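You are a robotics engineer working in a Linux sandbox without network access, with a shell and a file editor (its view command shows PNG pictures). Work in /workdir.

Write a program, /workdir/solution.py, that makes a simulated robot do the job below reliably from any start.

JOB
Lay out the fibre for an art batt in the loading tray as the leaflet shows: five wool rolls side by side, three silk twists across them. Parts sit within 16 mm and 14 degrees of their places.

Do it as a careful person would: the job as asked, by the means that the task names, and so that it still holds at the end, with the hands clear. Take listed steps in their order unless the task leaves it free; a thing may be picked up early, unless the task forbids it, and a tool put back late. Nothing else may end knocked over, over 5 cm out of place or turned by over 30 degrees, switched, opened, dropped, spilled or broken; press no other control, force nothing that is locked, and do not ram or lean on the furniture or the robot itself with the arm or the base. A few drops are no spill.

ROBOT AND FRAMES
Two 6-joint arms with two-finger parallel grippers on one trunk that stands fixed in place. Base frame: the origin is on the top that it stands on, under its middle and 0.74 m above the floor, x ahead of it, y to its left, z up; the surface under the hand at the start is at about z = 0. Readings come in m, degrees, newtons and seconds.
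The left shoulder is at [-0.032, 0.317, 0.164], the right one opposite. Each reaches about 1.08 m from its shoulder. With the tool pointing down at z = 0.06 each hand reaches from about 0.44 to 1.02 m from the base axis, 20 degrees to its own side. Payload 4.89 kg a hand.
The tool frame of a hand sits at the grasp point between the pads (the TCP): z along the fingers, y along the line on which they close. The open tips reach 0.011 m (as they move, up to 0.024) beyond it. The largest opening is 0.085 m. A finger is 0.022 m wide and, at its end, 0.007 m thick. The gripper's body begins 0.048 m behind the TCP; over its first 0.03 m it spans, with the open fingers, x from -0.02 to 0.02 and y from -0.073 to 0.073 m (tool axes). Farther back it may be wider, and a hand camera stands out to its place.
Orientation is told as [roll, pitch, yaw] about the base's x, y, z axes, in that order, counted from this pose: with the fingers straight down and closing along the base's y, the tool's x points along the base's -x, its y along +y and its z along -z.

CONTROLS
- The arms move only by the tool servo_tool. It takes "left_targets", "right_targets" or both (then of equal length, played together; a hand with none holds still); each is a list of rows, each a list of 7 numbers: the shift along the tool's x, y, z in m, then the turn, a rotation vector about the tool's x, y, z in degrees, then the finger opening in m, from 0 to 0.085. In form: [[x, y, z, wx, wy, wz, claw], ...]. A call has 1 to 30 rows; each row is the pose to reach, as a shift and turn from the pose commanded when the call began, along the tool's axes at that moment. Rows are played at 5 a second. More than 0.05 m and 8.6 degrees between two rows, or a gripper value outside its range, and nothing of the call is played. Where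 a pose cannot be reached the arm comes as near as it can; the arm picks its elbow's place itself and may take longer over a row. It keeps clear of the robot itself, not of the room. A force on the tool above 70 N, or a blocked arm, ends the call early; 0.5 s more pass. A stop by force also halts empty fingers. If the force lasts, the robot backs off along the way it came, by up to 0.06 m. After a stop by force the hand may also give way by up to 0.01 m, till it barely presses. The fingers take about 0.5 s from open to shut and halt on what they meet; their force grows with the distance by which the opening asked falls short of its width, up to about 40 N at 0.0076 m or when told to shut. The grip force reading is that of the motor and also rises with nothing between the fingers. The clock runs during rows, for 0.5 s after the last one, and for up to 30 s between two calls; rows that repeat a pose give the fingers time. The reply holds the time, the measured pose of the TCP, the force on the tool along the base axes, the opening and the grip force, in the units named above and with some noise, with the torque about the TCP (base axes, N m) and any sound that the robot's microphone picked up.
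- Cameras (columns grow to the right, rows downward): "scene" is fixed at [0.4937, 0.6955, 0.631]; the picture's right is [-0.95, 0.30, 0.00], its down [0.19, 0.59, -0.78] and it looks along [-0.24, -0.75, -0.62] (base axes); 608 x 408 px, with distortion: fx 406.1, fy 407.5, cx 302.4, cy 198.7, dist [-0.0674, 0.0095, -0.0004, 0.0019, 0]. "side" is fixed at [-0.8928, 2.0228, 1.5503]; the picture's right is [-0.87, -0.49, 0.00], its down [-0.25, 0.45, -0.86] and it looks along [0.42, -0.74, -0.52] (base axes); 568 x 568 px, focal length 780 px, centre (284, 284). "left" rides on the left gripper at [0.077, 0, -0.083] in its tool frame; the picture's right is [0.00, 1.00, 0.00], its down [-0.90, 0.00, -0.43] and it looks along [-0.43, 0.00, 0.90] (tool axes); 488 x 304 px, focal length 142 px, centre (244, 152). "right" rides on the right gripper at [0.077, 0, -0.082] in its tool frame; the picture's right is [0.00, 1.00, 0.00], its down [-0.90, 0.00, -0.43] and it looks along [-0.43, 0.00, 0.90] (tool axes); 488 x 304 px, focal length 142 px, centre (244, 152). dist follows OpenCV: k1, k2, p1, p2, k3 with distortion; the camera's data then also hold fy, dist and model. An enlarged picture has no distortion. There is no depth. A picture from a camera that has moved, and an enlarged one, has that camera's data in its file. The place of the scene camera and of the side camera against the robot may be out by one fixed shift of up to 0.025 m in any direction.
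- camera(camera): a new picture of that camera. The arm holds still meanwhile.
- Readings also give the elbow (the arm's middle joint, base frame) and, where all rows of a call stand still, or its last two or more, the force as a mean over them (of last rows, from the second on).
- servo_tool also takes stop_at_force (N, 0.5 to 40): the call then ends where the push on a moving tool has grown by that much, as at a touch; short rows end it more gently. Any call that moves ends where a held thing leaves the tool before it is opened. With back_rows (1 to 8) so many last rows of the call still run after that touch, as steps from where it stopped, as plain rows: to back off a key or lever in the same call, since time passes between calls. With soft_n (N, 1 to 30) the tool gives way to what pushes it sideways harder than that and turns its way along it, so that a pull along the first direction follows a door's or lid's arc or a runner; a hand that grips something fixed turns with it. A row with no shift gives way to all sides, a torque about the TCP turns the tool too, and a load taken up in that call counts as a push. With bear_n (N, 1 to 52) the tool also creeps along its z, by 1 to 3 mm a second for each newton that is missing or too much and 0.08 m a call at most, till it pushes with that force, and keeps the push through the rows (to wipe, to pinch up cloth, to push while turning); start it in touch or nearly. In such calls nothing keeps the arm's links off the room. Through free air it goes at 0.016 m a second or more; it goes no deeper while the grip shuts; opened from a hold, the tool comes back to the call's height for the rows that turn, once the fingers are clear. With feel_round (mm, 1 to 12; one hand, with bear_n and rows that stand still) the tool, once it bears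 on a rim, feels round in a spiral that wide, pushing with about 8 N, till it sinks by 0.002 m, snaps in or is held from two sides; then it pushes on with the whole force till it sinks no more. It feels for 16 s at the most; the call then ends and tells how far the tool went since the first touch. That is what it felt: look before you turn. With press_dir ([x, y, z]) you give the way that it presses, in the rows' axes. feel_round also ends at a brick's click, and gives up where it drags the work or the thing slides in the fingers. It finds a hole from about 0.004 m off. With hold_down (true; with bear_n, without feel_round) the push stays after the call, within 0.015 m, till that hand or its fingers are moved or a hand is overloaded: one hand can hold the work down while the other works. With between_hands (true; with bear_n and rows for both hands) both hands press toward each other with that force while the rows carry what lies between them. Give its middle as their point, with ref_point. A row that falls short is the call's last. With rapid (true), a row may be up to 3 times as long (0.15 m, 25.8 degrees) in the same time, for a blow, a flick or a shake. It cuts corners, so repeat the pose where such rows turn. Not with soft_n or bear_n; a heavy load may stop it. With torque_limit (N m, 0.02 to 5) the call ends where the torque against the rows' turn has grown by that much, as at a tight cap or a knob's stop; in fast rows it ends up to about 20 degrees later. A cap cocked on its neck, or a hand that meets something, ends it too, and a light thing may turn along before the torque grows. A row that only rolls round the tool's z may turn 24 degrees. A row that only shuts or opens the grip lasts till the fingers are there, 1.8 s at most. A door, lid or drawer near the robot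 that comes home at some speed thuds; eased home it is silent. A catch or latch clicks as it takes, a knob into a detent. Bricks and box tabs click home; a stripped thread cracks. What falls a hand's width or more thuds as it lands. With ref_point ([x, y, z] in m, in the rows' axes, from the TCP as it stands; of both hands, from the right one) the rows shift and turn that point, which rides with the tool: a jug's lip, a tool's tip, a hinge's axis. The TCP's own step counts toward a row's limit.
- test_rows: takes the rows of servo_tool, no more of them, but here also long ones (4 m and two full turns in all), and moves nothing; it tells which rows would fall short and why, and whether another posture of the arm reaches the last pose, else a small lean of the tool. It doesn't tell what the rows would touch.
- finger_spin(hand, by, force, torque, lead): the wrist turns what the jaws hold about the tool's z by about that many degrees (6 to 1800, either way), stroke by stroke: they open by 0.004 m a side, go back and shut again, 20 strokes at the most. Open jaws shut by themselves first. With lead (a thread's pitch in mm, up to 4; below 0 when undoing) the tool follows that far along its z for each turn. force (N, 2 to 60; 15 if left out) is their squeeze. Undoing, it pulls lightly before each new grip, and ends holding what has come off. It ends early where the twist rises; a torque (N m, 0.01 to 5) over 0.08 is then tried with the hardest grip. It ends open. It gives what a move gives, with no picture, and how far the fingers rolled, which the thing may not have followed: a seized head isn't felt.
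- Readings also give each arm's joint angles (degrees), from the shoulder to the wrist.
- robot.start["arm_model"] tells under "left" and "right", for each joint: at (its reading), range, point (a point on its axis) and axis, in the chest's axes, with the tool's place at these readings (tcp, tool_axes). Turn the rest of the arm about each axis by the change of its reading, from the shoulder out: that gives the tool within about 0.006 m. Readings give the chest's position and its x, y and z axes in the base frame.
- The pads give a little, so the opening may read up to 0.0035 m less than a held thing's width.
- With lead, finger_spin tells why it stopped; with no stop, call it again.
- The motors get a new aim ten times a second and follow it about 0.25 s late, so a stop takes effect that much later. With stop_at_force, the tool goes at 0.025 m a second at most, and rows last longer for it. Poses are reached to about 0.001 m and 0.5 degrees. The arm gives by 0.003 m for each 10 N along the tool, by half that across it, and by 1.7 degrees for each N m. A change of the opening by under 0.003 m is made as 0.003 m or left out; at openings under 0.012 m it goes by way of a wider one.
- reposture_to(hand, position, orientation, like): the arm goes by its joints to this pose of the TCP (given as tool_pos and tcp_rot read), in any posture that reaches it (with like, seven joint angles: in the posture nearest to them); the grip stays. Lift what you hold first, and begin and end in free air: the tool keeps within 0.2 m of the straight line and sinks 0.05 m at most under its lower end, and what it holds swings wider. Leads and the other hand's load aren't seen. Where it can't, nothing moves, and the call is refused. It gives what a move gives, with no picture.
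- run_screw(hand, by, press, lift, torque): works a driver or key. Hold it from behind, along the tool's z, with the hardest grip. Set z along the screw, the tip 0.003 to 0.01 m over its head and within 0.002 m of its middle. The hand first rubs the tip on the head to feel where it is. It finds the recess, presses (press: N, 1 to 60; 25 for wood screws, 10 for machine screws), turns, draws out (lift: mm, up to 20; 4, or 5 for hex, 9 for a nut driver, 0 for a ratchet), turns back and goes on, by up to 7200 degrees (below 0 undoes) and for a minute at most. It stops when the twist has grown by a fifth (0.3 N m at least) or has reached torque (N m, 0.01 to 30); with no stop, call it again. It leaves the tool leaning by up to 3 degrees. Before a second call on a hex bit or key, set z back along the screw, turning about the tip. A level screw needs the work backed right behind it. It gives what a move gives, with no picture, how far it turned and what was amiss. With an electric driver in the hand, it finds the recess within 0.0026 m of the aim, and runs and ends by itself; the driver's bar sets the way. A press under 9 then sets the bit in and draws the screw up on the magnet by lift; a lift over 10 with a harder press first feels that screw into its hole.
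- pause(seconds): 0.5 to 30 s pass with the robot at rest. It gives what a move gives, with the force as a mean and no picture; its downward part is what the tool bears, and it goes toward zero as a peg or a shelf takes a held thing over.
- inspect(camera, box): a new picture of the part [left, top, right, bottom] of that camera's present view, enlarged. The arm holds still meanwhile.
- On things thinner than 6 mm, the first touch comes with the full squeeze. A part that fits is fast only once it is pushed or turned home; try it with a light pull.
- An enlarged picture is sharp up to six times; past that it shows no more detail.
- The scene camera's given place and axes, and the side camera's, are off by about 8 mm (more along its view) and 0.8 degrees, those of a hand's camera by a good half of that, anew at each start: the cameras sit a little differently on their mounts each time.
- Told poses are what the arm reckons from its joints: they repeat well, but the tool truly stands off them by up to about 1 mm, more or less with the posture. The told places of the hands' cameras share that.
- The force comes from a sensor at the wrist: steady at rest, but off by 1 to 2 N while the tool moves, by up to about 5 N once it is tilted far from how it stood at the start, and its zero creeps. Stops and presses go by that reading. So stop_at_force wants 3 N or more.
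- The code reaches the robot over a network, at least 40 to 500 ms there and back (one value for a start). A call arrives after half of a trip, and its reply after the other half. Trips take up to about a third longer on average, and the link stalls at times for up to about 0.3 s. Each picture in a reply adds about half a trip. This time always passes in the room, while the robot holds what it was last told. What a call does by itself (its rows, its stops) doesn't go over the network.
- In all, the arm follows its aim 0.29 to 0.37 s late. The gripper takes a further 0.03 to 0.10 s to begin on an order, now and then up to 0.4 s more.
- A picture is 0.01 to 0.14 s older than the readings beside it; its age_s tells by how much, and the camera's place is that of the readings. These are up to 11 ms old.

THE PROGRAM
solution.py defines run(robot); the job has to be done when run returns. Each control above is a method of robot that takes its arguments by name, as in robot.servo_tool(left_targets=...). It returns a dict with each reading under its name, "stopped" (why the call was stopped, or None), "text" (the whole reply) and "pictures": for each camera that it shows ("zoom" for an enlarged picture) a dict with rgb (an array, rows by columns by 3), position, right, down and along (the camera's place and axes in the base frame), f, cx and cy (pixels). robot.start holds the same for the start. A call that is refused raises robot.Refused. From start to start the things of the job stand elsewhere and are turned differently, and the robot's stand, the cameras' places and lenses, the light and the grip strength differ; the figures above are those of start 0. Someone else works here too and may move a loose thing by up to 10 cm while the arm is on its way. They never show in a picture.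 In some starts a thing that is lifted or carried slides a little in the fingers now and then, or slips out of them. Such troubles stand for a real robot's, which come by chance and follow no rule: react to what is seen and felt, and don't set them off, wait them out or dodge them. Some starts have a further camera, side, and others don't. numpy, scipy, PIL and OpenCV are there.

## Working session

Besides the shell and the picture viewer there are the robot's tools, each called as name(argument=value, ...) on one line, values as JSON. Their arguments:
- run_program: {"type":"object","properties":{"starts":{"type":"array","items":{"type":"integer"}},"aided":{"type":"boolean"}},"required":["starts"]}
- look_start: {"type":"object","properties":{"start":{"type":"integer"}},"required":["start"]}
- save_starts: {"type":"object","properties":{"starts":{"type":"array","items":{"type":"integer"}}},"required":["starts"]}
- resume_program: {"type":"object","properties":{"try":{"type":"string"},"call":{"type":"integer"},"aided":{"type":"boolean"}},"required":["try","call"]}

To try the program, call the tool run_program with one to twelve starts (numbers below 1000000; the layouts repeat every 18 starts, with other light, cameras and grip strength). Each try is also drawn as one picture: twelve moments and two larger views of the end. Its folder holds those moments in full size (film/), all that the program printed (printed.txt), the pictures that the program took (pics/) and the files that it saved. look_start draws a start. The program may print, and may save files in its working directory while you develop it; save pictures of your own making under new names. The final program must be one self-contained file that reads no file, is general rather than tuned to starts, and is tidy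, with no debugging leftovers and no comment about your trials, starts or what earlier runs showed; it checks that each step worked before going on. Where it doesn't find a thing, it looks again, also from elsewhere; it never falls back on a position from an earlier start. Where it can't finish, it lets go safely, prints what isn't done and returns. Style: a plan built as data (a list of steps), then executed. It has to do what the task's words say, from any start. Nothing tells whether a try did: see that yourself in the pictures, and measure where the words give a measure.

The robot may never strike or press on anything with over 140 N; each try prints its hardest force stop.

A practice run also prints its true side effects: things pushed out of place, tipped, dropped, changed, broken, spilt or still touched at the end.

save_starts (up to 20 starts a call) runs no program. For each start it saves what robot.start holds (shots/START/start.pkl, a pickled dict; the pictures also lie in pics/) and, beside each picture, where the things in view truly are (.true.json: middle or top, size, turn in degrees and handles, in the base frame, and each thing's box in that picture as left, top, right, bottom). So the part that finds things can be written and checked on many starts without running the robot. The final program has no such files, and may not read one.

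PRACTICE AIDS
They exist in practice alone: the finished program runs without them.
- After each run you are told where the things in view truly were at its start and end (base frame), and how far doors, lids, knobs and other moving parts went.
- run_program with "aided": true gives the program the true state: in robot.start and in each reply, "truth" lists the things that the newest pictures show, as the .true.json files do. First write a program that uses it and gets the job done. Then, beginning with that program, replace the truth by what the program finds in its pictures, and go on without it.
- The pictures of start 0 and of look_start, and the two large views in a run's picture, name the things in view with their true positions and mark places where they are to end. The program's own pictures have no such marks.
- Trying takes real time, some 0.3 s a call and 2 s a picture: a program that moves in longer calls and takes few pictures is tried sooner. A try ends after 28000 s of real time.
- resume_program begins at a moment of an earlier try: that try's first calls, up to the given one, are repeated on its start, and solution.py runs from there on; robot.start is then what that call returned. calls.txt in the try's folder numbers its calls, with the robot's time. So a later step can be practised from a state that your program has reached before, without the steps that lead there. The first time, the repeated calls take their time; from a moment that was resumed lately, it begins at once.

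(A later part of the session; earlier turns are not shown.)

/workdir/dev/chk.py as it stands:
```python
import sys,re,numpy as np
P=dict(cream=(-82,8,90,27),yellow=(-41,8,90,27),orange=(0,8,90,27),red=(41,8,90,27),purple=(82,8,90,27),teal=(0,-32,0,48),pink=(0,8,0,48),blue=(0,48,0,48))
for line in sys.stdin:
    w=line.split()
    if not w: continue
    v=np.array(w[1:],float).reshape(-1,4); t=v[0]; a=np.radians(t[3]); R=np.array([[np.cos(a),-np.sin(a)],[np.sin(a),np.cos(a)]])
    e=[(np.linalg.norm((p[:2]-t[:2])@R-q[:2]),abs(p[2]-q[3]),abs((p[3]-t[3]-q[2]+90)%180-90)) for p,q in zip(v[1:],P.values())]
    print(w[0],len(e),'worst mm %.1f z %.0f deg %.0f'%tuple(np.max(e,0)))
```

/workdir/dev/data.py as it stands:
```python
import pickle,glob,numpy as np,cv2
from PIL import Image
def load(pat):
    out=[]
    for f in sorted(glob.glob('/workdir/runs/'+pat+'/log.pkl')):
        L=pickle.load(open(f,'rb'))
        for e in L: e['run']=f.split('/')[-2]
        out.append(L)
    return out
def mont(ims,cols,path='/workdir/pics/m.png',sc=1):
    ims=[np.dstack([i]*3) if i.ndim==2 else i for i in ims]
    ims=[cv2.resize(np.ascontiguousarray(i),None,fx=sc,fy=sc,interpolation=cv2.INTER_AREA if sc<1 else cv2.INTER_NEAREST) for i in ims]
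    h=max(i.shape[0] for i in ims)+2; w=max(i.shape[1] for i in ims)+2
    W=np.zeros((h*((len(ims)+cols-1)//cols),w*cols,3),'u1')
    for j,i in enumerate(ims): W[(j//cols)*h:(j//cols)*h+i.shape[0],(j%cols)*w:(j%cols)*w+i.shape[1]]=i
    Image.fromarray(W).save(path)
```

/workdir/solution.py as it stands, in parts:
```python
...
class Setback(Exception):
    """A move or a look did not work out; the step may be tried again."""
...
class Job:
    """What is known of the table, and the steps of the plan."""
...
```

run_program(starts=[117,118,119,120,121,122,123,124,125,127,145,163])

```text
start 117: the program ran to its end; ended at 347 s after 310 calls; force stops 0; side effects: none; picture: runs/020_start117/film.png
truly, at the start (base frame, m): white loading tray middle [0.381, 0.048, 0.017], turned 90.0 degrees; cream wool roll middle [0.425, 0.269, 0.019], turned -4.0 degrees; yellow wool roll middle [0.414, -0.251, 0.019], turned -17.0 degrees; orange wool roll middle [0.419, 0.419, 0.019], turned 2.0 degrees; red wool roll middle [0.416, -0.365, 0.019], turned 121.0 degrees; purple wool roll middle [0.317, 0.34, 0.019], turned 8.0 degrees; teal silk twist middle [0.272, -0.288, 0.014], turned -102.0 degrees; pink silk twist middle [0.212, 0.335, 0.014], turned -89.0 degrees; blue silk twist middle [0.211, -0.263, 0.014], turned -108.0 degrees; second fibre tray middle [0.325, -0.301, 0.007], turned -104.0 degrees; first fibre tray middle [0.347, 0.341, 0.007], turned -88.0 degrees; brown carton left top flap middle [0.544, 0.52, -0.177], turned to 0.0 degrees (shut 90.0, open 0.0)
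truly, at the end (base frame, m): white loading tray middle [0.381, 0.051, 0.017], turned 90.0 degrees; cream wool roll middle [0.374, -0.034, 0.027], turned 0.0 degrees; yellow wool roll middle [0.372, 0.007, 0.027], turned -1.0 degrees; orange wool roll middle [0.372, 0.05, 0.027], turned -1.0 degrees; red wool roll middle [0.371, 0.085, 0.027], turned 179.0 degrees; purple wool roll middle [0.374, 0.132, 0.027], turned 1.0 degrees; teal silk twist middle [0.413, 0.051, 0.048], turned -90.0 degrees; pink silk twist middle [0.373, 0.051, 0.048], turned -90.0 degrees; blue silk twist middle [0.333, 0.048, 0.048], turned -90.0 degrees
truly, parts that move: brown carton left top flap turns from 90 (shut) to 0 (open) degrees: 0 at the start, 0 to 0 on the way, 0 at the end; brown carton left wall turns from 90 (shut) to 0 (open) degrees: 2 at the start, 2 to 2 on the way, 2 at the end
All eight parts lie in their places.

start 118: the program ran to its end; ended at 366 s after 306 calls; force stops 0; side effects: none; picture: runs/020_start118/film.png
truly, at the start (base frame, m): white loading tray middle [0.285, -0.088, 0.017], turned -3.0 degrees; cream wool roll middle [0.432, 0.18, 0.019], turned -6.0 degrees; yellow wool roll middle [0.392, -0.288, 0.019], turned -3.0 degrees; orange wool roll middle [0.432, 0.33, 0.019], turned 0.0 degrees; red wool roll middle [0.371, -0.428, 0.019], turned 47.0 degrees; purple wool roll middle [0.327, 0.255, 0.019], turned 6.0 degrees; teal silk twist middle [0.262, -0.357, 0.014], turned -88.0 degrees; pink silk twist middle [0.11, 0.262, 0.008], turned 119.0 degrees; blue silk twist middle [0.193, -0.325, 0.014], turned 79.0 degrees; art batt leaflet middle [0.644, -0.033, 0.133], turned -89.0 degrees; second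 fibre tray middle [0.317, -0.357, 0.007], turned -90.0 degrees
truly, at the end (base frame, m): white loading tray middle [0.285, -0.088, 0.017], turned -3.0 degrees; cream wool roll middle [0.201, -0.076, 0.027], turned -94.0 degrees; yellow wool roll middle [0.243, -0.078, 0.027], turned 87.0 degrees; orange wool roll middle [0.284, -0.081, 0.027], turned 86.0 degrees; red wool roll middle [0.321, -0.082, 0.027], turned 87.0 degrees; purple wool roll middle [0.367, -0.086, 0.027], turned 86.0 degrees; teal silk twist middle [0.284, -0.121, 0.048], turned 176.0 degrees; pink silk twist middle [0.286, -0.081, 0.048], turned 177.0 degrees; blue silk twist middle [0.288, -0.039, 0.048], turned -3.0 degrees
All eight parts lie in their places.

start 119: the program ran to its end; ended at 478 s after 310 calls; force stops 0; side effects: none; picture: runs/020_start119/film.png
truly, at the start (base frame, m): white loading tray middle [0.333, 0.105, 0.017], turned 148.0 degrees; cream wool roll middle [0.416, 0.373, 0.019], turned -10.0 degrees; yellow wool roll middle [0.395, -0.192, 0.019], turned 172.0 degrees; orange wool roll middle [0.425, 0.523, 0.019], turned -4.0 degrees; red wool roll middle [0.401, -0.305, 0.019], turned -123.0 degrees; purple wool roll middle [0.316, 0.455, 0.019], turned 2.0 degrees; teal silk twist middle [0.279, -0.258, 0.014], turned -88.0 degrees; pink silk twist middle [0.211, 0.461, 0.014], turned -95.0 degrees; blue silk twist middle [0.214, -0.248, 0.014], turned -94.0 degrees; second fibre tray middle [0.334, -0.258, 0.007], turned -90.0 degrees; first fibre tray middle [0.346, 0.453, 0.007], turned -94.0 degrees
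truly, at the end (base frame, m): white loading tray middle [0.332, 0.105, 0.017], turned 148.0 degrees; cream wool roll middle [0.402, 0.054, 0.027], turned -122.0 degrees; yellow wool roll middle [0.365, 0.076, 0.027], turned 58.0 degrees; orange wool roll middle [0.331, 0.098, 0.027], turned -122.0 degrees; red wool roll middle [0.297, 0.119, 0.027], turned -124.0 degrees; purple wool roll middle [0.259, 0.142, 0.027], turned 58.0 degrees; teal silk twist middle [0.35, 0.132, 0.048], turned 148.0 degrees; pink silk twist middle [0.326, 0.101, 0.048], turned -32.0 degrees; blue silk twist middle [0.305, 0.063, 0.048], turned -32.0 degrees
lay: the right arm cannot follow its path
lay: the right arm cannot follow its path
All eight parts lie in their places.

start 120: the program ran to its end; ended at 410 s after 308 calls; force stops 0; side effects: none; picture: runs/020_start120/film.png
truly, at the start (base frame, m): white loading tray middle [0.356, 0.044, 0.017], turned -44.0 degrees; cream wool roll middle [0.383, 0.272, 0.019], turned -9.0 degrees; yellow wool roll middle [0.409, -0.205, 0.019], turned -5.0 degrees; orange wool roll middle [0.418, 0.447, 0.019], turned 2.0 degrees; red wool roll middle [0.351, -0.321, 0.019], turned 117.0 degrees; purple wool roll middle [0.316, 0.368, 0.019], turned 8.0 degrees; teal silk twist middle [0.277, -0.271, 0.014], turned -90.0 degrees; pink silk twist middle [0.211, 0.364, 0.014], turned -89.0 degrees; blue silk twist middle [0.212, -0.26, 0.014], turned -96.0 degrees; second fibre tray middle [0.332, -0.273, 0.007], turned -92.0 degrees; first fibre tray middle [0.346, 0.369, 0.007], turned -88.0 degrees
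truly, at the end (base frame, m): white loading tray middle [0.356, 0.045, 0.017], turned -44.0 degrees; cream wool roll middle [0.3, 0.11, 0.027], turned 45.0 degrees; yellow wool roll middle [0.329, 0.083, 0.027], turned -134.0 degrees; orange wool roll middle [0.36, 0.052, 0.027], turned 46.0 degrees; red wool roll middle [0.387, 0.025, 0.027], turned 46.0 degrees; purple wool roll middle [0.42, -0.007, 0.027], turned 46.0 degrees; teal silk twist middle [0.332, 0.024, 0.048], turned -44.0 degrees; pink silk twist middle [0.362, 0.05, 0.048], turned -44.0 degrees; blue silk twist middle [0.388, 0.082, 0.048], turned -44.0 degrees
truly, parts that move: brown carton left top flap turns from 90 (shut) to 0 (open) degrees: 0 at the start, 0 to 0 on the way, 0 at the end
All eight parts lie in their places.

start 121: the program ran to its end; ended at 358 s after 314 calls; force stops 0; side effects: none; picture: runs/020_start121/film.png
truly, at the start (base frame, m): white loading tray middle [0.395, 0.067, 0.017], turned -99.0 degrees; cream wool roll middle [0.435, 0.321, 0.019], turned 108.0 degrees; yellow wool roll middle [0.432, -0.195, 0.019], turned -3.0 degrees; orange wool roll middle [0.423, 0.432, 0.019], turned -5.0 degrees; red wool roll middle [0.44, -0.322, 0.019], turned 39.0 degrees; purple wool roll middle [0.312, 0.366, 0.019], turned 1.0 degrees; teal silk twist middle [0.302, -0.265, 0.014], turned -88.0 degrees; pink silk twist middle [0.208, 0.374, 0.014], turned -96.0 degrees; blue silk twist middle [0.101, -0.254, 0.008], turned 122.0 degrees; art batt leaflet middle [0.644, 0.05, 0.133], turned -91.0 degrees; second fibre tray middle [0.357, -0.265, 0.007], turned -90.0 degrees
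truly, at the end (base frame, m): white loading tray middle [0.396, 0.068, 0.017], turned -98.0 degrees; cream wool roll middle [0.416, 0.148, 0.027], turned -9.0 degrees; yellow wool roll middle [0.413, 0.111, 0.027], turned -9.0 degrees; orange wool roll middle [0.405, 0.069, 0.027], turned 171.0 degrees; red wool roll middle [0.401, 0.029, 0.027], turned -7.0 degrees; purple wool roll middle [0.392, -0.012, 0.027], turned -8.0 degrees; teal silk twist middle [0.365, 0.074, 0.048], turned -98.0 degrees; pink silk twist middle [0.404, 0.065, 0.048], turned -98.0 degrees; blue silk twist middle [0.444, 0.061, 0.048], turned 81.0 degrees
All eight parts lie in their places.

start 122: the program ran to its end; ended at 457 s after 308 calls; force stops 0; side effects: none; picture: runs/020_start122/film.png
truly, at the start (base frame, m): white loading tray middle [0.273, -0.069, 0.017], turned 148.0 degrees; cream wool roll middle [0.422, 0.177, 0.019], turned -7.0 degrees; yellow wool roll middle [0.401, -0.304, 0.019], turned 15.0 degrees; orange wool roll middle [0.425, 0.327, 0.019], turned -1.0 degrees; red wool roll middle [0.44, -0.428, 0.02], turned -97.0 degrees; purple wool roll middle [0.318, 0.254, 0.019], turned 5.0 degrees; teal silk twist middle [0.259, -0.376, 0.014], turned -86.0 degrees; pink silk twist middle [0.05, 0.253, 0.008], turned 64.0 degrees; blue silk twist middle [0.194, -0.368, 0.014], turned -92.0 degrees; art batt leaflet middle [0.608, -0.116, 0.133], turned -92.0 degrees; second fibre tray middle [0.314, -0.374, 0.007], turned -88.0 degrees; first fibre tray middle [0.348, 0.254, 0.007], turned -91.0 degrees
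truly, at the end (base frame, m): white loading tray middle [0.272, -0.068, 0.017], turned 148.0 degrees; cream wool roll middle [0.341, -0.121, 0.027], turned 57.0 degrees; yellow wool roll middle [0.303, -0.099, 0.027], turned 57.0 degrees; orange wool roll middle [0.27, -0.077, 0.027], turned 57.0 degrees; red wool roll middle [0.237, -0.056, 0.027], turned -122.0 degrees; purple wool roll middle [0.199, -0.032, 0.027], turned 57.0 degrees; teal silk twist middle [0.291, -0.043, 0.048], turned 147.0 degrees; pink silk twist middle [0.268, -0.075, 0.048], turned 147.0 degrees; blue silk twist middle [0.247, -0.108, 0.048], turned -32.0 degrees
All eight parts lie in their places.

start 123: the program ran to its end; ended at 357 s after 307 calls; force stops 0; side effects: none; picture: runs/020_start123/film.png
truly, at the start (base frame, m): white loading tray middle [0.295, 0.063, 0.017], turned 25.0 degrees; cream wool roll middle [0.473, 0.341, 0.019], turned 74.0 degrees; yellow wool roll middle [0.464, -0.203, 0.02], turned 68.0 degrees; orange wool roll middle [0.439, 0.461, 0.019], turned -164.0 degrees; red wool roll middle [0.447, -0.334, 0.019], turned 13.0 degrees; purple wool roll middle [0.318, 0.361, 0.019], turned 9.0 degrees; teal silk twist middle [0.302, -0.265, 0.014], turned -88.0 degrees; pink silk twist middle [0.213, 0.356, 0.014], turned -88.0 degrees; blue silk twist middle [0.096, -0.231, 0.008], turned 102.0 degrees; art batt leaflet middle [0.64, 0.045, 0.133], turned -90.0 degrees; second fibre tray middle [0.357, -0.265, 0.007], turned -90.0 degrees
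truly, at the end (base frame, m): white loading tray middle [0.295, 0.064, 0.017], turned 25.0 degrees; cream wool roll middle [0.215, 0.036, 0.027], turned 115.0 degrees; yellow wool roll middle [0.25, 0.051, 0.027], turned 115.0 degrees; orange wool roll middle [0.289, 0.069, 0.027], turned 115.0 degrees; red wool roll middle [0.322, 0.086, 0.027], turned -66.0 degrees; purple wool roll middle [0.366, 0.106, 0.027], turned -64.0 degrees; teal silk twist middle [0.309, 0.035, 0.048], turned -155.0 degrees; pink silk twist middle [0.291, 0.071, 0.048], turned -155.0 degrees; blue silk twist middle [0.275, 0.108, 0.048], turned 25.0 degrees
All eight parts lie in their places.

start 124: the program ran to its end; ended at 358 s after 308 calls; force stops 0; side effects: none; picture: runs/020_start124/film.png
truly, at the start (base frame, m): white loading tray middle [0.329, 0.041, 0.017], turned 55.0 degrees; cream wool roll middle [0.432, 0.28, 0.019], turned -6.0 degrees; yellow wool roll middle [0.344, -0.205, 0.019], turned 32.0 degrees; orange wool roll middle [0.432, 0.43, 0.019], turned 0.0 degrees; red wool roll middle [0.423, -0.337, 0.019], turned 49.0 degrees; purple wool roll middle [0.354, 0.347, 0.019], turned -178.0 degrees; teal silk twist middle [0.265, -0.303, 0.014], turned -76.0 degrees; pink silk twist middle [0.054, 0.271, 0.008], turned -120.0 degrees; blue silk twist middle [0.197, -0.341, 0.014], turned 93.0 degrees; art batt leaflet middle [0.641, 0.034, 0.133], turned -90.0 degrees; second fibre tray middle [0.319, -0.292, 0.007], turned -78.0 degrees
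truly, at the end (base frame, m): white loading tray middle [0.329, 0.04, 0.017], turned 55.0 degrees; cream wool roll middle [0.276, -0.026, 0.027], turned -34.0 degrees; yellow wool roll middle [0.297, 0.009, 0.027], turned -35.0 degrees; orange wool roll middle [0.323, 0.043, 0.027], turned -36.0 degrees; red wool roll middle [0.347, 0.08, 0.027], turned -36.0 degrees; purple wool roll middle [0.372, 0.115, 0.027], turned 145.0 degrees; teal silk twist middle [0.355, 0.023, 0.048], turned -125.0 degrees; pink silk twist middle [0.327, 0.05, 0.048], turned -125.0 degrees; blue silk twist middle [0.292, 0.072, 0.048], turned 55.0 degrees
All eight parts lie in their places.

start 125: the program ran to its end; ended at 459 s after 310 calls; force stops 0; side effects: none; picture: runs/020_start125/film.png
truly, at the start (base frame, m): white loading tray middle [0.38, 0.086, 0.017], turned -96.0 degrees; cream wool roll middle [0.427, 0.371, 0.019], turned 1.0 degrees; yellow wool roll middle [0.413, -0.167, 0.02], turned 170.0 degrees; orange wool roll middle [0.409, 0.52, 0.019], turned 7.0 degrees; red wool roll middle [0.41, -0.237, 0.019], turned 179.0 degrees; purple wool roll middle [0.314, 0.433, 0.019], turned 13.0 degrees; teal silk twist middle [0.262, -0.246, 0.014], turned -85.0 degrees; pink silk twist middle [0.209, 0.421, 0.014], turned -84.0 degrees; blue silk twist middle [0.197, -0.239, 0.014], turned -91.0 degrees; second fibre tray middle [0.317, -0.243, 0.007], turned -87.0 degrees
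truly, at the end (base frame, m): white loading tray middle [0.38, 0.084, 0.017], turned -96.0 degrees; cream wool roll middle [0.398, 0.167, 0.027], turned -7.0 degrees; yellow wool roll middle [0.393, 0.128, 0.027], turned 173.0 degrees; orange wool roll middle [0.388, 0.086, 0.027], turned -6.0 degrees; red wool roll middle [0.385, 0.049, 0.027], turned 173.0 degrees; purple wool roll middle [0.379, 0.002, 0.027], turned -6.0 degrees; teal silk twist middle [0.35, 0.089, 0.048], turned -96.0 degrees; pink silk twist middle [0.388, 0.081, 0.048], turned -95.0 degrees; blue silk twist middle [0.427, 0.08, 0.048], turned -96.0 degrees
All eight parts lie in their places.

start 127: the program ran to its end; ended at 423 s after 321 calls; force stops 0; side effects: none; picture: runs/020_start127/film.png
truly, at the start (base frame, m): white loading tray middle [0.326, -0.055, 0.017], turned 157.0 degrees; cream wool roll middle [0.439, 0.224, 0.019], turned 85.0 degrees; yellow wool roll middle [0.432, -0.295, 0.019], turned -3.0 degrees; orange wool roll middle [0.432, 0.33, 0.019], turned 0.0 degrees; red wool roll middle [0.435, -0.433, 0.02], turned -55.0 degrees; purple wool roll middle [0.327, 0.255, 0.019], turned 6.0 degrees; teal silk twist middle [0.302, -0.365, 0.014], turned -88.0 degrees; pink silk twist middle [0.088, 0.217, 0.008], turned 85.0 degrees; blue silk twist middle [0.175, -0.345, 0.008], turned 92.0 degrees; second fibre tray middle [0.357, -0.365, 0.007], turned -90.0 degrees; art batt leaflet middle [0.64, -0.055, 0.133], turned -90.0 degrees
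truly, at the end (base frame, m): white loading tray middle [0.325, -0.055, 0.017], turned 157.0 degrees; cream wool roll middle [0.401, -0.095, 0.027], turned 66.0 degrees; yellow wool roll middle [0.364, -0.079, 0.027], turned 67.0 degrees; orange wool roll middle [0.323, -0.062, 0.027], turned 67.0 degrees; red wool roll middle [0.287, -0.045, 0.027], turned -113.0 degrees; purple wool roll middle [0.246, -0.029, 0.027], turned 67.0 degrees; teal silk twist middle [0.335, -0.024, 0.048], turned -23.0 degrees; pink silk twist middle [0.324, -0.063, 0.048], turned 157.0 degrees; blue silk twist middle [0.305, -0.097, 0.048], turned 158.0 degrees
lay: a finger found no room beside the blue part
All eight parts lie in their places.

start 145: the program ran to its end; ended at 359 s after 319 calls; force stops 0; side effects: none; picture: runs/020_start145/film.png
truly, at the start (base frame, m): white loading tray middle [0.326, -0.055, 0.017], turned 157.0 degrees; cream wool roll middle [0.439, 0.224, 0.019], turned 85.0 degrees; yellow wool roll middle [0.432, -0.295, 0.019], turned -3.0 degrees; orange wool roll middle [0.432, 0.33, 0.019], turned 0.0 degrees; red wool roll middle [0.435, -0.433, 0.02], turned -55.0 degrees; purple wool roll middle [0.327, 0.255, 0.019], turned 6.0 degrees; teal silk twist middle [0.302, -0.365, 0.014], turned -88.0 degrees; pink silk twist middle [0.088, 0.217, 0.008], turned 85.0 degrees; blue silk twist middle [0.175, -0.345, 0.008], turned 92.0 degrees; art batt leaflet middle [0.64, -0.055, 0.133], turned -90.0 degrees; second fibre tray middle [0.357, -0.365, 0.007], turned -90.0 degrees
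truly, at the end (base frame, m): white loading tray middle [0.323, -0.054, 0.017], turned 157.0 degrees; cream wool roll middle [0.4, -0.096, 0.027], turned 66.0 degrees; yellow wool roll middle [0.359, -0.079, 0.027], turned 67.0 degrees; orange wool roll middle [0.322, -0.061, 0.027], turned 67.0 degrees; red wool roll middle [0.288, -0.047, 0.027], turned -113.0 degrees; purple wool roll middle [0.246, -0.03, 0.027], turned 67.0 degrees; teal silk twist middle [0.336, -0.024, 0.048], turned -23.0 degrees; pink silk twist middle [0.321, -0.062, 0.048], turned 157.0 degrees; blue silk twist middle [0.305, -0.098, 0.048], turned 158.0 degrees
lay: a finger found no room beside the blue part
All eight parts lie in their places.

start 163: the program ran to its end; ended at 395 s after 321 calls; force stops 0; side effects: none; picture: runs/020_start163/film.png
truly, at the start (base frame, m): white loading tray middle [0.326, -0.055, 0.017], turned 157.0 degrees; cream wool roll middle [0.439, 0.224, 0.019], turned 85.0 degrees; yellow wool roll middle [0.432, -0.295, 0.019], turned -3.0 degrees; orange wool roll middle [0.432, 0.33, 0.019], turned 0.0 degrees; red wool roll middle [0.435, -0.433, 0.02], turned -55.0 degrees; purple wool roll middle [0.327, 0.255, 0.019], turned 6.0 degrees; teal silk twist middle [0.302, -0.365, 0.014], turned -88.0 degrees; pink silk twist middle [0.088, 0.217, 0.008], turned 85.0 degrees; blue silk twist middle [0.175, -0.345, 0.008], turned 92.0 degrees; art batt leaflet middle [0.64, -0.055, 0.133], turned -90.0 degrees; second fibre tray middle [0.357, -0.365, 0.007], turned -90.0 degrees
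truly, at the end (base frame, m): white loading tray middle [0.326, -0.055, 0.017], turned 157.0 degrees; cream wool roll middle [0.402, -0.096, 0.027], turned 67.0 degrees; yellow wool roll middle [0.364, -0.08, 0.027], turned 66.0 degrees; orange wool roll middle [0.329, -0.064, 0.027], turned 67.0 degrees; red wool roll middle [0.29, -0.045, 0.027], turned -114.0 degrees; purple wool roll middle [0.248, -0.03, 0.027], turned 67.0 degrees; teal silk twist middle [0.338, -0.024, 0.048], turned -23.0 degrees; pink silk twist middle [0.327, -0.064, 0.048], turned 157.0 degrees; blue silk twist middle [0.309, -0.099, 0.048], turned 157.0 degrees
lay: a finger found no room beside the blue part
All eight parts lie in their places.
```

```bash
cd /workdir && cp solution.py dev/solution_020.py && python dev/chk.py <<'E'
117 381 51 17 90  374 -34 27 0  372 7 27 -1  372 50 27 -1  371 85 27 179  374 132 27 1  413 51 48 -90  373 51 48 -90  333 48 48 -90
118 285 -88 17 -3  201 -76 27 -94  243 -78 27 87  284 -81 27 86  321 -82 27 87  367 -86 27 86  284 -121 48 176  286 -81 48 177  288 -39 48 -3
119 332 105 17 148  402 54 27 -122  365 76 27 58  331 98 27 -122  297 119 27 -124  259 142 27 58  350 132 48 148  326 101 48 -32  305 63 48 -32
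120 356 45 17 -44  300 110 27 45  329 83 27 -134  360 52 27 46  387 25 27 46  420 -7 27 46  332 24 48 -44  362 50 48 -44  388 82 48 -44
121 396 68 17 -98  416 148 27 -9  413 111 27 -9  405 69 27 171  401 29 27 -7  392 -12 27 -8  365 74 48 -98  404 65 48 -98  444 61 48 81
122 272 -68 17 148  341 -121 27 57  303 -99 27 57  270 -77 27 57  237 -56 27 -122  199 -32 27 57  291 -43 48 147  268 -75 48 147  247 -108 48 -32
123 295 64 17 25  215 36 27 115  250 51 27 115  289 69 27 115  322 86 27 -66  366 106 27 -64  309 35 48 -155  291 71 48 -155  275 108 48 25
124 329 40 17 55  276 -26 27 -34  297 9 27 -35  323 43 27 -36  347 80 27 -36  372 115 27 145  355 23 48 -125  327 50 48 -125  292 72 48 55
125 380 84 17 -96  398 167 27 -7  393 128 27 173  388 86 27 -6  385 49 27 173  379 2 27 -6  350 89 48 -96  388 81 48 -95  427 80 48 -96
127 325 -55 17 157  401 -95 27 66  364 -79 27 67  323 -62 27 67  287 -45 27 -113  246 -29 27 67  335 -24 48 -23  324 -63 48 157  305 -97 48 158
145 323 -54 17 157  400 -96 27 66  359 -79 27 67  322 -61 27 67  288 -47 27 -113  246 -30 27 67  336 -24 48 -23  321 -62 48 157  305 -98 48 158
163 326 -55 17 157  402 -96 27 67  364 -80 27 66  329 -64 27 67  290 -45 27 -114  248 -30 27 67  338 -24 48 -23  327 -64 48 157  309 -99 48 157
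E
cd dev; python - <<'E'
from data import *
ims=[]
for d in sorted(glob.glob('/workdir/runs/020_*')):
    f=sorted(glob.glob(d+'/film/*.png'))
    ims.append(cv2.resize(np.array(Image.open(f[-1]).convert('RGB')),(380,255),interpolation=cv2.INTER_AREA))
mont(ims,4)
E
grep -n -E "test|>>>|grasp" ../runs/014_start47/notes.txt | grep -B2 -A3 "test " | cut -c1-260; sed -n 1,400p ../runs/020_start119/calls.txt | awk '{if(p=="test_rows" && $4!="servo_tool") print; p=$4}'
```

```text
117 8 worst mm 7.3 z 0 deg 1
118 8 worst mm 5.4 z 0 deg 1
119 8 worst mm 4.8 z 0 deg 2
120 8 worst mm 4.9 z 0 deg 1
121 8 worst mm 4.9 z 0 deg 1
122 8 worst mm 5.0 z 0 deg 1
123 8 worst mm 7.3 z 0 deg 1
124 8 worst mm 7.1 z 0 deg 1
125 8 worst mm 6.7 z 0 deg 1
127 8 worst mm 4.4 z 0 deg 1
145 8 worst mm 6.1 z 0 deg 1
163 8 worst mm 6.3 z 0 deg 1
45:[244 p52 t298] grasp purple left at [0.315 0.455 0.019] c-0.2 yaw3 roll0 pitch10 off0 gaps[43 43] err(-1.4 0.4 -0.0|0.5 sl-0.0/0)
52:[274 p58 t331] grasp teal left at [ 0.28  -0.257  0.014] c1.5 yaw93 roll0 pitch0 off0 gaps[43 49] err(-0.8 0.8 -0.0|0.9 sl-0.0/0)
58:[301 p62 t367] test right hand would fall short: row 26 (row 26: the arm would meet the robot's body; short by 0.005 m and 1.0 degrees; no clear posture reaches the last pose from here; it does with the tool turned by [1
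59:[301 p62 t367] >>> lay: the right arm cannot follow its path
60:[302 p62 t367] test right hand would fall short: row 23 (row 23: the arm would meet the robot's body; short by 0.004 m and 0.0 degrees; no clear posture reaches the last pose from here; it does with the tool turned by [1
61:[302 p62 t367] >>> lay: the right arm cannot follow its path
62:[308 p64 t373] grasp pink left at [0.211 0.46  0.014] c10.3 yaw-95 roll-8 pitch-20 off-28 gaps[49 21] err(1.0 0.0 -0.0|0.5 sl-0.0/0)
68:[346 p72 t417] grasp blue right at [ 0.213 -0.249  0.014] c2.8 yaw86 roll0 pitch40 off0 gaps[31 49] err(1.0 -0.7 -0.0|-0.0 sl0.0/0)
238 364.6 s test_rows
239 365.1 s test_rows
```

View /workdir/pics/m.png

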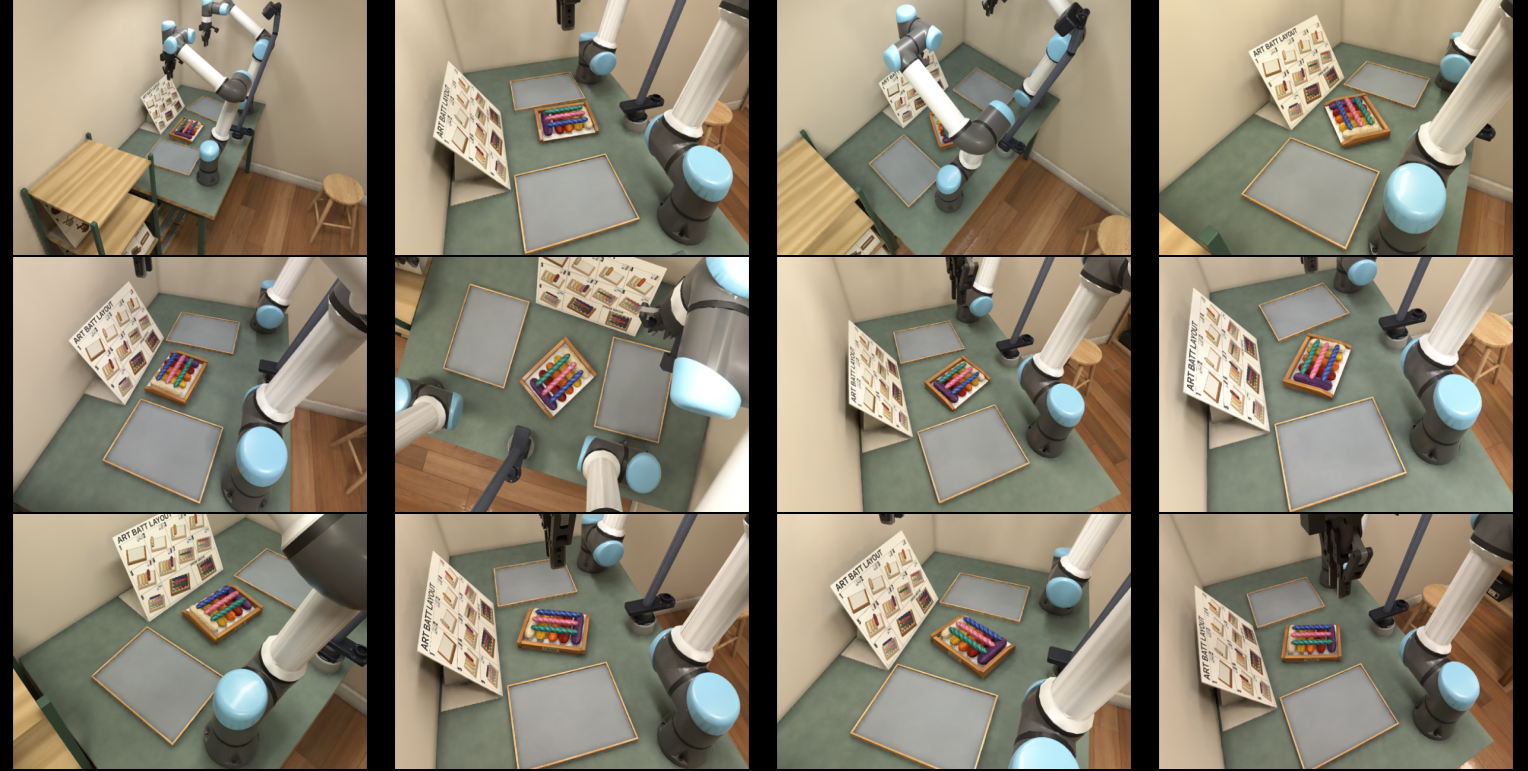

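```bash
cd /workdir && cat dev/solution_020.py > solution.py && cat >> solution.py <<'E'

def _stuck(self, goal):
    raise Setback("forced")
Job.put = _stuck
E
```

```text
(no output)
```

run_program(starts=[5], aided=true)

```text
start 5: the program ran to its end; ended at 85 s after 64 calls; force stops 0; side effects: none; picture: runs/021_start5/film.png
truly, at the start (base frame, m): white loading tray middle [0.312, -0.033, 0.017], turned 176.0 degrees; cream wool roll middle [0.441, 0.237, 0.019], turned 93.0 degrees; yellow wool roll middle [0.44, -0.338, 0.02], turned -70.0 degrees; orange wool roll middle [0.42, 0.366, 0.019], turned 0.0 degrees; red wool roll middle [0.398, -0.473, 0.019], turned -167.0 degrees; purple wool roll middle [0.315, 0.29, 0.019], turned 6.0 degrees; teal silk twist middle [0.27, -0.405, 0.014], turned -86.0 degrees; pink silk twist middle [0.21, 0.29, 0.014], turned -91.0 degrees; blue silk twist middle [0.205, -0.398, 0.014], turned -92.0 degrees; art batt leaflet middle [0.638, -0.079, 0.133], turned -92.0 degrees; second fibre tray middle [0.325, -0.403, 0.007], turned -88.0 degrees
truly, at the end (base frame, m): white loading tray middle [0.312, -0.033, 0.017], turned 176.0 degrees; cream wool roll middle [0.44, 0.236, 0.019], turned 93.0 degrees; yellow wool roll middle [0.44, -0.338, 0.02], turned -70.0 degrees; orange wool roll middle [0.42, 0.366, 0.019], turned 0.0 degrees; red wool roll middle [0.398, -0.473, 0.019], turned -167.0 degrees; purple wool roll middle [0.315, 0.29, 0.019], turned 6.0 degrees; teal silk twist middle [0.27, -0.405, 0.014], turned -86.0 degrees; pink silk twist middle [0.21, 0.29, 0.014], turned -91.0 degrees; blue silk twist middle [0.205, -0.398, 0.014], turned -92.0 degrees
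lay: forced
lay: forced
lay: forced
lay: forced
lay: forced
lay: forced
lay: forced
lay: forced
lay: forced
lay: forced
Stopped at 'lay cream'. Not in place: cream, yellow, orange, red, purple, teal, pink, blue.
```

```bash
cd /workdir && cat src/*.py > solution.py && md5sum solution.py
```

```text
fddb988531c3cd12b1c246a6e01baa5e  solution.py
```

run_program(starts=[126,128,129,130,131,132,133,134])

```text
start 126: the program ran to its end; ended at 374 s after 310 calls; force stops 0; side effects: none; picture: runs/022_start126/film.png
truly, at the start (base frame, m): white loading tray middle [0.329, -0.086, 0.017], turned -4.0 degrees; cream wool roll middle [0.432, 0.18, 0.019], turned -6.0 degrees; yellow wool roll middle [0.432, -0.303, 0.019], turned 96.0 degrees; orange wool roll middle [0.425, 0.35, 0.019], turned 13.0 degrees; red wool roll middle [0.378, -0.441, 0.019], turned -7.0 degrees; purple wool roll middle [0.327, 0.255, 0.019], turned 6.0 degrees; teal silk twist middle [0.274, -0.394, 0.014], turned -89.0 degrees; pink silk twist middle [0.047, 0.198, 0.008], turned 103.0 degrees; blue silk twist middle [0.232, -0.348, 0.014], turned -93.0 degrees; art batt leaflet middle [0.648, -0.167, 0.133], turned -90.0 degrees; second fibre tray middle [0.352, -0.356, 0.007], turned -89.0 degrees
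truly, at the end (base frame, m): white loading tray middle [0.329, -0.086, 0.017], turned -4.0 degrees; cream wool roll middle [0.243, -0.074, 0.027], turned 87.0 degrees; yellow wool roll middle [0.286, -0.076, 0.027], turned 86.0 degrees; orange wool roll middle [0.326, -0.078, 0.027], turned 86.0 degrees; red wool roll middle [0.36, -0.08, 0.027], turned 86.0 degrees; purple wool roll middle [0.411, -0.084, 0.027], turned 87.0 degrees; teal silk twist middle [0.328, -0.118, 0.048], turned -3.0 degrees; pink silk twist middle [0.329, -0.078, 0.048], turned -3.0 degrees; blue silk twist middle [0.327, -0.038, 0.048], turned -3.0 degrees
All eight parts lie in their places.

start 128: the program ran to its end; ended at 439 s after 335 calls; force stops 0; side effects: none; picture: runs/022_start128/film.png
truly, at the start (base frame, m): white loading tray middle [0.316, 0.042, 0.017], turned 32.0 degrees; cream wool roll middle [0.412, 0.317, 0.019], turned -10.0 degrees; yellow wool roll middle [0.39, -0.206, 0.019], turned -5.0 degrees; orange wool roll middle [0.423, 0.467, 0.019], turned -4.0 degrees; red wool roll middle [0.401, -0.299, 0.019], turned 1.0 degrees; purple wool roll middle [0.313, 0.399, 0.019], turned 2.0 degrees; teal silk twist middle [0.258, -0.273, 0.014], turned -90.0 degrees; pink silk twist middle [0.208, 0.407, 0.014], turned -95.0 degrees; blue silk twist middle [0.192, -0.245, 0.014], turned -86.0 degrees; first fibre tray middle [0.343, 0.397, 0.007], turned -94.0 degrees; second fibre tray middle [0.313, -0.274, 0.007], turned -92.0 degrees
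truly, at the end (base frame, m): white loading tray middle [0.319, 0.044, 0.017], turned 32.0 degrees; cream wool roll middle [0.242, 0.004, 0.027], turned 123.0 degrees; yellow wool roll middle [0.276, 0.028, 0.027], turned -58.0 degrees; orange wool roll middle [0.311, 0.048, 0.027], turned -58.0 degrees; red wool roll middle [0.343, 0.069, 0.027], turned -60.0 degrees; purple wool roll middle [0.382, 0.094, 0.027], turned -57.0 degrees; teal silk twist middle [0.339, 0.018, 0.048], turned -149.0 degrees; pink silk twist middle [0.314, 0.049, 0.048], turned -148.0 degrees; blue silk twist middle [0.295, 0.085, 0.048], turned -148.0 degrees
lay: the left arm was stopped: stopped in row 14 (left hand): the held thing left the tool; the commanded pose is now the measured one
All eight parts lie in their places.

start 129: the program ran to its end; ended at 441 s after 304 calls; force stops 0; side effects: none; picture: runs/022_start129/film.png
truly, at the start (base frame, m): white loading tray middle [0.417, -0.078, 0.017], turned -81.0 degrees; cream wool roll middle [0.4, 0.174, 0.019], turned 8.0 degrees; yellow wool roll middle [0.428, -0.304, 0.019], turned -6.0 degrees; orange wool roll middle [0.432, 0.33, 0.019], turned 0.0 degrees; red wool roll middle [0.449, -0.457, 0.02], turned -156.0 degrees; purple wool roll middle [0.327, 0.255, 0.019], turned 6.0 degrees; teal silk twist middle [0.295, -0.367, 0.014], turned -91.0 degrees; pink silk twist middle [0.075, 0.247, 0.008], turned -63.0 degrees; blue silk twist middle [0.23, -0.353, 0.014], turned -97.0 degrees; art batt leaflet middle [0.644, -0.049, 0.133], turned -92.0 degrees; second fibre tray middle [0.349, -0.37, 0.007], turned -93.0 degrees
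truly, at the end (base frame, m): white loading tray middle [0.417, -0.078, 0.017], turned -81.0 degrees; cream wool roll middle [0.413, 0.007, 0.027], turned 8.0 degrees; yellow wool roll middle [0.42, -0.032, 0.027], turned 8.0 degrees; orange wool roll middle [0.425, -0.074, 0.027], turned 8.0 degrees; red wool roll middle [0.431, -0.109, 0.027], turned -172.0 degrees; purple wool roll middle [0.439, -0.158, 0.027], turned 8.0 degrees; teal silk twist middle [0.386, -0.082, 0.048], turned -82.0 degrees; pink silk twist middle [0.426, -0.077, 0.048], turned -81.0 degrees; blue silk twist middle [0.465, -0.067, 0.048], turned -82.0 degrees
All eight parts lie in their places.

start 130: the program ran to its end; ended at 391 s after 312 calls; force stops 0; side effects: none; picture: runs/022_start130/film.png
truly, at the start (base frame, m): white loading tray middle [0.363, -0.054, 0.017], turned 49.0 degrees; cream wool roll middle [0.458, 0.208, 0.019], turned 65.0 degrees; yellow wool roll middle [0.418, -0.304, 0.02], turned 33.0 degrees; orange wool roll middle [0.432, 0.33, 0.019], turned 0.0 degrees; red wool roll middle [0.386, -0.446, 0.019], turned 39.0 degrees; purple wool roll middle [0.327, 0.255, 0.019], turned 6.0 degrees; teal silk twist middle [0.273, -0.392, 0.014], turned -79.0 degrees; pink silk twist middle [0.076, 0.182, 0.008], turned 74.0 degrees; blue silk twist middle [0.208, -0.392, 0.014], turned -85.0 degrees; art batt leaflet middle [0.64, -0.055, 0.133], turned -90.0 degrees; second fibre tray middle [0.328, -0.384, 0.007], turned -81.0 degrees
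truly, at the end (base frame, m): white loading tray middle [0.364, -0.052, 0.017], turned 49.0 degrees; cream wool roll middle [0.301, -0.113, 0.027], turned -41.0 degrees; yellow wool roll middle [0.329, -0.08, 0.027], turned -41.0 degrees; orange wool roll middle [0.356, -0.05, 0.027], turned -42.0 degrees; red wool roll middle [0.382, -0.02, 0.027], turned -41.0 degrees; purple wool roll middle [0.411, 0.014, 0.027], turned -41.0 degrees; teal silk twist middle [0.389, -0.073, 0.048], turned -132.0 degrees; pink silk twist middle [0.357, -0.047, 0.048], turned 49.0 degrees; blue silk twist middle [0.328, -0.019, 0.048], turned -132.0 degrees
All eight parts lie in their places.

start 131: the program ran to its end; ended at 335 s after 302 calls; force stops 0; side effects: none; picture: runs/022_start131/film.png
truly, at the start (base frame, m): white loading tray middle [0.312, -0.033, 0.017], turned 176.0 degrees; cream wool roll middle [0.441, 0.237, 0.019], turned 93.0 degrees; yellow wool roll middle [0.44, -0.338, 0.02], turned -70.0 degrees; orange wool roll middle [0.42, 0.366, 0.019], turned 0.0 degrees; red wool roll middle [0.398, -0.473, 0.019], turned -167.0 degrees; purple wool roll middle [0.315, 0.29, 0.019], turned 6.0 degrees; teal silk twist middle [0.27, -0.405, 0.014], turned -86.0 degrees; pink silk twist middle [0.21, 0.29, 0.014], turned -91.0 degrees; blue silk twist middle [0.205, -0.398, 0.014], turned -92.0 degrees; second fibre tray middle [0.325, -0.403, 0.007], turned -88.0 degrees; art batt leaflet middle [0.638, -0.079, 0.133], turned -92.0 degrees; first fibre tray middle [0.345, 0.29, 0.007], turned -90.0 degrees
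truly, at the end (base frame, m): white loading tray middle [0.312, -0.033, 0.017], turned 176.0 degrees; cream wool roll middle [0.396, -0.048, 0.027], turned 85.0 degrees; yellow wool roll middle [0.356, -0.045, 0.027], turned -94.0 degrees; orange wool roll middle [0.314, -0.041, 0.027], turned 86.0 degrees; red wool roll middle [0.278, -0.038, 0.027], turned -94.0 degrees; purple wool roll middle [0.229, -0.037, 0.027], turned 87.0 degrees; teal silk twist middle [0.316, -0.002, 0.048], turned 176.0 degrees; pink silk twist middle [0.311, -0.041, 0.048], turned -4.0 degrees; blue silk twist middle [0.307, -0.081, 0.048], turned -3.0 degrees
All eight parts lie in their places.

start 132: the program ran to its end; ended at 348 s after 302 calls; force stops 0; side effects: none; picture: runs/022_start132/film.png
truly, at the start (base frame, m): white loading tray middle [0.299, -0.057, 0.017], turned -171.0 degrees; cream wool roll middle [0.382, 0.23, 0.019], turned -6.0 degrees; yellow wool roll middle [0.382, -0.245, 0.019], turned -3.0 degrees; orange wool roll middle [0.382, 0.38, 0.019], turned 0.0 degrees; red wool roll middle [0.397, -0.373, 0.019], turned 14.0 degrees; purple wool roll middle [0.264, 0.342, 0.019], turned 87.0 degrees; teal silk twist middle [0.252, -0.315, 0.014], turned -88.0 degrees; pink silk twist middle [0.033, 0.215, 0.008], turned -126.0 degrees; blue silk twist middle [0.037, -0.227, 0.008], turned 80.0 degrees; art batt leaflet middle [0.59, -0.005, 0.133], turned -90.0 degrees; second fibre tray middle [0.307, -0.315, 0.007], turned -90.0 degrees
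truly, at the end (base frame, m): white loading tray middle [0.299, -0.058, 0.017], turned -171.0 degrees; cream wool roll middle [0.383, -0.053, 0.027], turned -81.0 degrees; yellow wool roll middle [0.343, -0.058, 0.027], turned -81.0 degrees; orange wool roll middle [0.303, -0.066, 0.027], turned -81.0 degrees; red wool roll middle [0.264, -0.071, 0.027], turned 99.0 degrees; purple wool roll middle [0.219, -0.075, 0.027], turned 99.0 degrees; teal silk twist middle [0.294, -0.026, 0.048], turned -171.0 degrees; pink silk twist middle [0.299, -0.066, 0.048], turned -171.0 degrees; blue silk twist middle [0.308, -0.104, 0.048], turned 8.0 degrees
truly, parts that move: brown carton left wall turns from 90 (shut) to 0 (open) degrees: 2 at the start, 2 to 2 on the way, 2 at the end
All eight parts lie in their places.

start 133: the program ran to its end; ended at 348 s after 308 calls; force stops 0; side effects: none; picture: runs/022_start133/film.png
truly, at the start (base frame, m): white loading tray middle [0.281, -0.038, 0.017], turned -15.0 degrees; cream wool roll middle [0.381, 0.177, 0.019], turned 172.0 degrees; yellow wool roll middle [0.403, -0.27, 0.019], turned 173.0 degrees; orange wool roll middle [0.432, 0.33, 0.019], turned 0.0 degrees; red wool roll middle [0.401, -0.412, 0.019], turned 112.0 degrees; purple wool roll middle [0.327, 0.255, 0.019], turned 6.0 degrees; teal silk twist middle [0.298, -0.364, 0.014], turned -90.0 degrees; pink silk twist middle [0.103, 0.184, 0.008], turned 105.0 degrees; blue silk twist middle [0.214, -0.384, 0.014], turned 74.0 degrees; art batt leaflet middle [0.642, -0.074, 0.133], turned -90.0 degrees; second fibre tray middle [0.353, -0.366, 0.007], turned -92.0 degrees
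truly, at the end (base frame, m): white loading tray middle [0.281, -0.038, 0.017], turned -15.0 degrees; cream wool roll middle [0.201, -0.009, 0.027], turned -105.0 degrees; yellow wool roll middle [0.241, -0.019, 0.027], turned -105.0 degrees; orange wool roll middle [0.28, -0.03, 0.027], turned 75.0 degrees; red wool roll middle [0.316, -0.039, 0.027], turned 75.0 degrees; purple wool roll middle [0.361, -0.052, 0.027], turned 75.0 degrees; teal silk twist middle [0.271, -0.069, 0.048], turned -14.0 degrees; pink silk twist middle [0.282, -0.03, 0.048], turned -15.0 degrees; blue silk twist middle [0.294, 0.009, 0.048], turned -14.0 degrees
All eight parts lie in their places.

start 134: the program ran to its end; ended at 378 s after 304 calls; force stops 0; side effects: none; picture: runs/022_start134/film.png
truly, at the start (base frame, m): white loading tray middle [0.387, -0.062, 0.017], turned -2.0 degrees; cream wool roll middle [0.432, 0.23, 0.019], turned -6.0 degrees; yellow wool roll middle [0.418, -0.281, 0.019], turned 180.0 degrees; orange wool roll middle [0.437, 0.41, 0.019], turned -176.0 degrees; red wool roll middle [0.414, -0.37, 0.019], turned 162.0 degrees; purple wool roll middle [0.327, 0.305, 0.019], turned 6.0 degrees; teal silk twist middle [0.3, -0.323, 0.014], turned -88.0 degrees; pink silk twist middle [0.222, 0.305, 0.014], turned -91.0 degrees; blue silk twist middle [0.235, -0.312, 0.014], turned -94.0 degrees; second fibre tray middle [0.355, -0.323, 0.007], turned -90.0 degrees; art batt leaflet middle [0.645, 0.017, 0.133], turned -90.0 degrees
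truly, at the end (base frame, m): white loading tray middle [0.386, -0.062, 0.017], turned -2.0 degrees; cream wool roll middle [0.302, -0.051, 0.027], turned -92.0 degrees; yellow wool roll middle [0.341, -0.051, 0.027], turned -95.0 degrees; orange wool roll middle [0.387, -0.055, 0.027], turned -92.0 degrees; red wool roll middle [0.423, -0.055, 0.027], turned 87.0 degrees; purple wool roll middle [0.468, -0.058, 0.027], turned 88.0 degrees; teal silk twist middle [0.384, -0.093, 0.048], turned -2.0 degrees; pink silk twist middle [0.386, -0.054, 0.048], turned -2.0 degrees; blue silk twist middle [0.389, -0.014, 0.048], turned 178.0 degrees
All eight parts lie in their places.
```

```bash
cd /workdir && python dev/chk.py <<'E'
126 329 -86 17 -4  243 -74 27 87  286 -76 27 86  326 -78 27 86  360 -80 27 86  411 -84 27 87  328 -118 48 -3  329 -78 48 -3  327 -38 48 -3
128 319 44 17 32  242 4 27 123  276 28 27 -58  311 48 27 -58  343 69 27 -60  382 94 27 -57  339 18 48 -149  314 49 48 -148  295 85 48 -148
129 417 -78 17 -81  413 7 27 8  420 -32 27 8  425 -74 27 8  431 -109 27 -172  439 -158 27 8  386 -82 48 -82  426 -77 48 -81  465 -67 48 -82
130 364 -52 17 49  301 -113 27 -41  329 -80 27 -41  356 -50 27 -42  382 -20 27 -41  411 14 27 -41  389 -73 48 -132  357 -47 48 49  328 -19 48 -132
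131 312 -33 17 176  396 -48 27 85  356 -45 27 -94  314 -41 27 86  278 -38 27 -94  229 -37 27 87  316 -2 48 176  311 -41 48 -4  307 -81 48 -3
132 299 -58 17 -171  383 -53 27 -81  343 -58 27 -81  303 -66 27 -81  264 -71 27 99  219 -75 27 99  294 -26 48 -171  299 -66 48 -171  308 -104 48 8
133 281 -38 17 -15  201 -9 27 -105  241 -19 27 -105  280 -30 27 75  316 -39 27 75  361 -52 27 75  271 -69 48 -14  282 -30 48 -15  294 9 48 -14
134 386 -62 17 -2  302 -51 27 -92  341 -51 27 -95  387 -55 27 -92  423 -55 27 87  468 -58 27 88  384 -93 48 -2  386 -54 48 -2  389 -14 48 178
E
md5sum solution.py; grep -n -i -E "open\(|truth|pickle|debug|trial|start [0-9]" solution.py; cd dev; python - <<'E'
from data import *
F=sorted(glob.glob('/workdir/runs/022_start128/pics/*.png'))[12:]
mont([cv2.putText(np.array(Image.open(f).convert('RGB')),f.split('/')[-1][:5],(5,35),0,1.3,(255,255,0),3) for f in F],8,sc=.38)
E
```

```text
126 8 worst mm 10.5 z 0 deg 1
128 8 worst mm 7.4 z 0 deg 2
129 8 worst mm 8.2 z 0 deg 1
130 8 worst mm 5.4 z 0 deg 1
131 8 worst mm 7.5 z 0 deg 1
132 8 worst mm 4.4 z 0 deg 1
133 8 worst mm 6.9 z 0 deg 1
134 8 worst mm 4.6 z 0 deg 3
fddb988531c3cd12b1c246a6e01baa5e  solution.py
```

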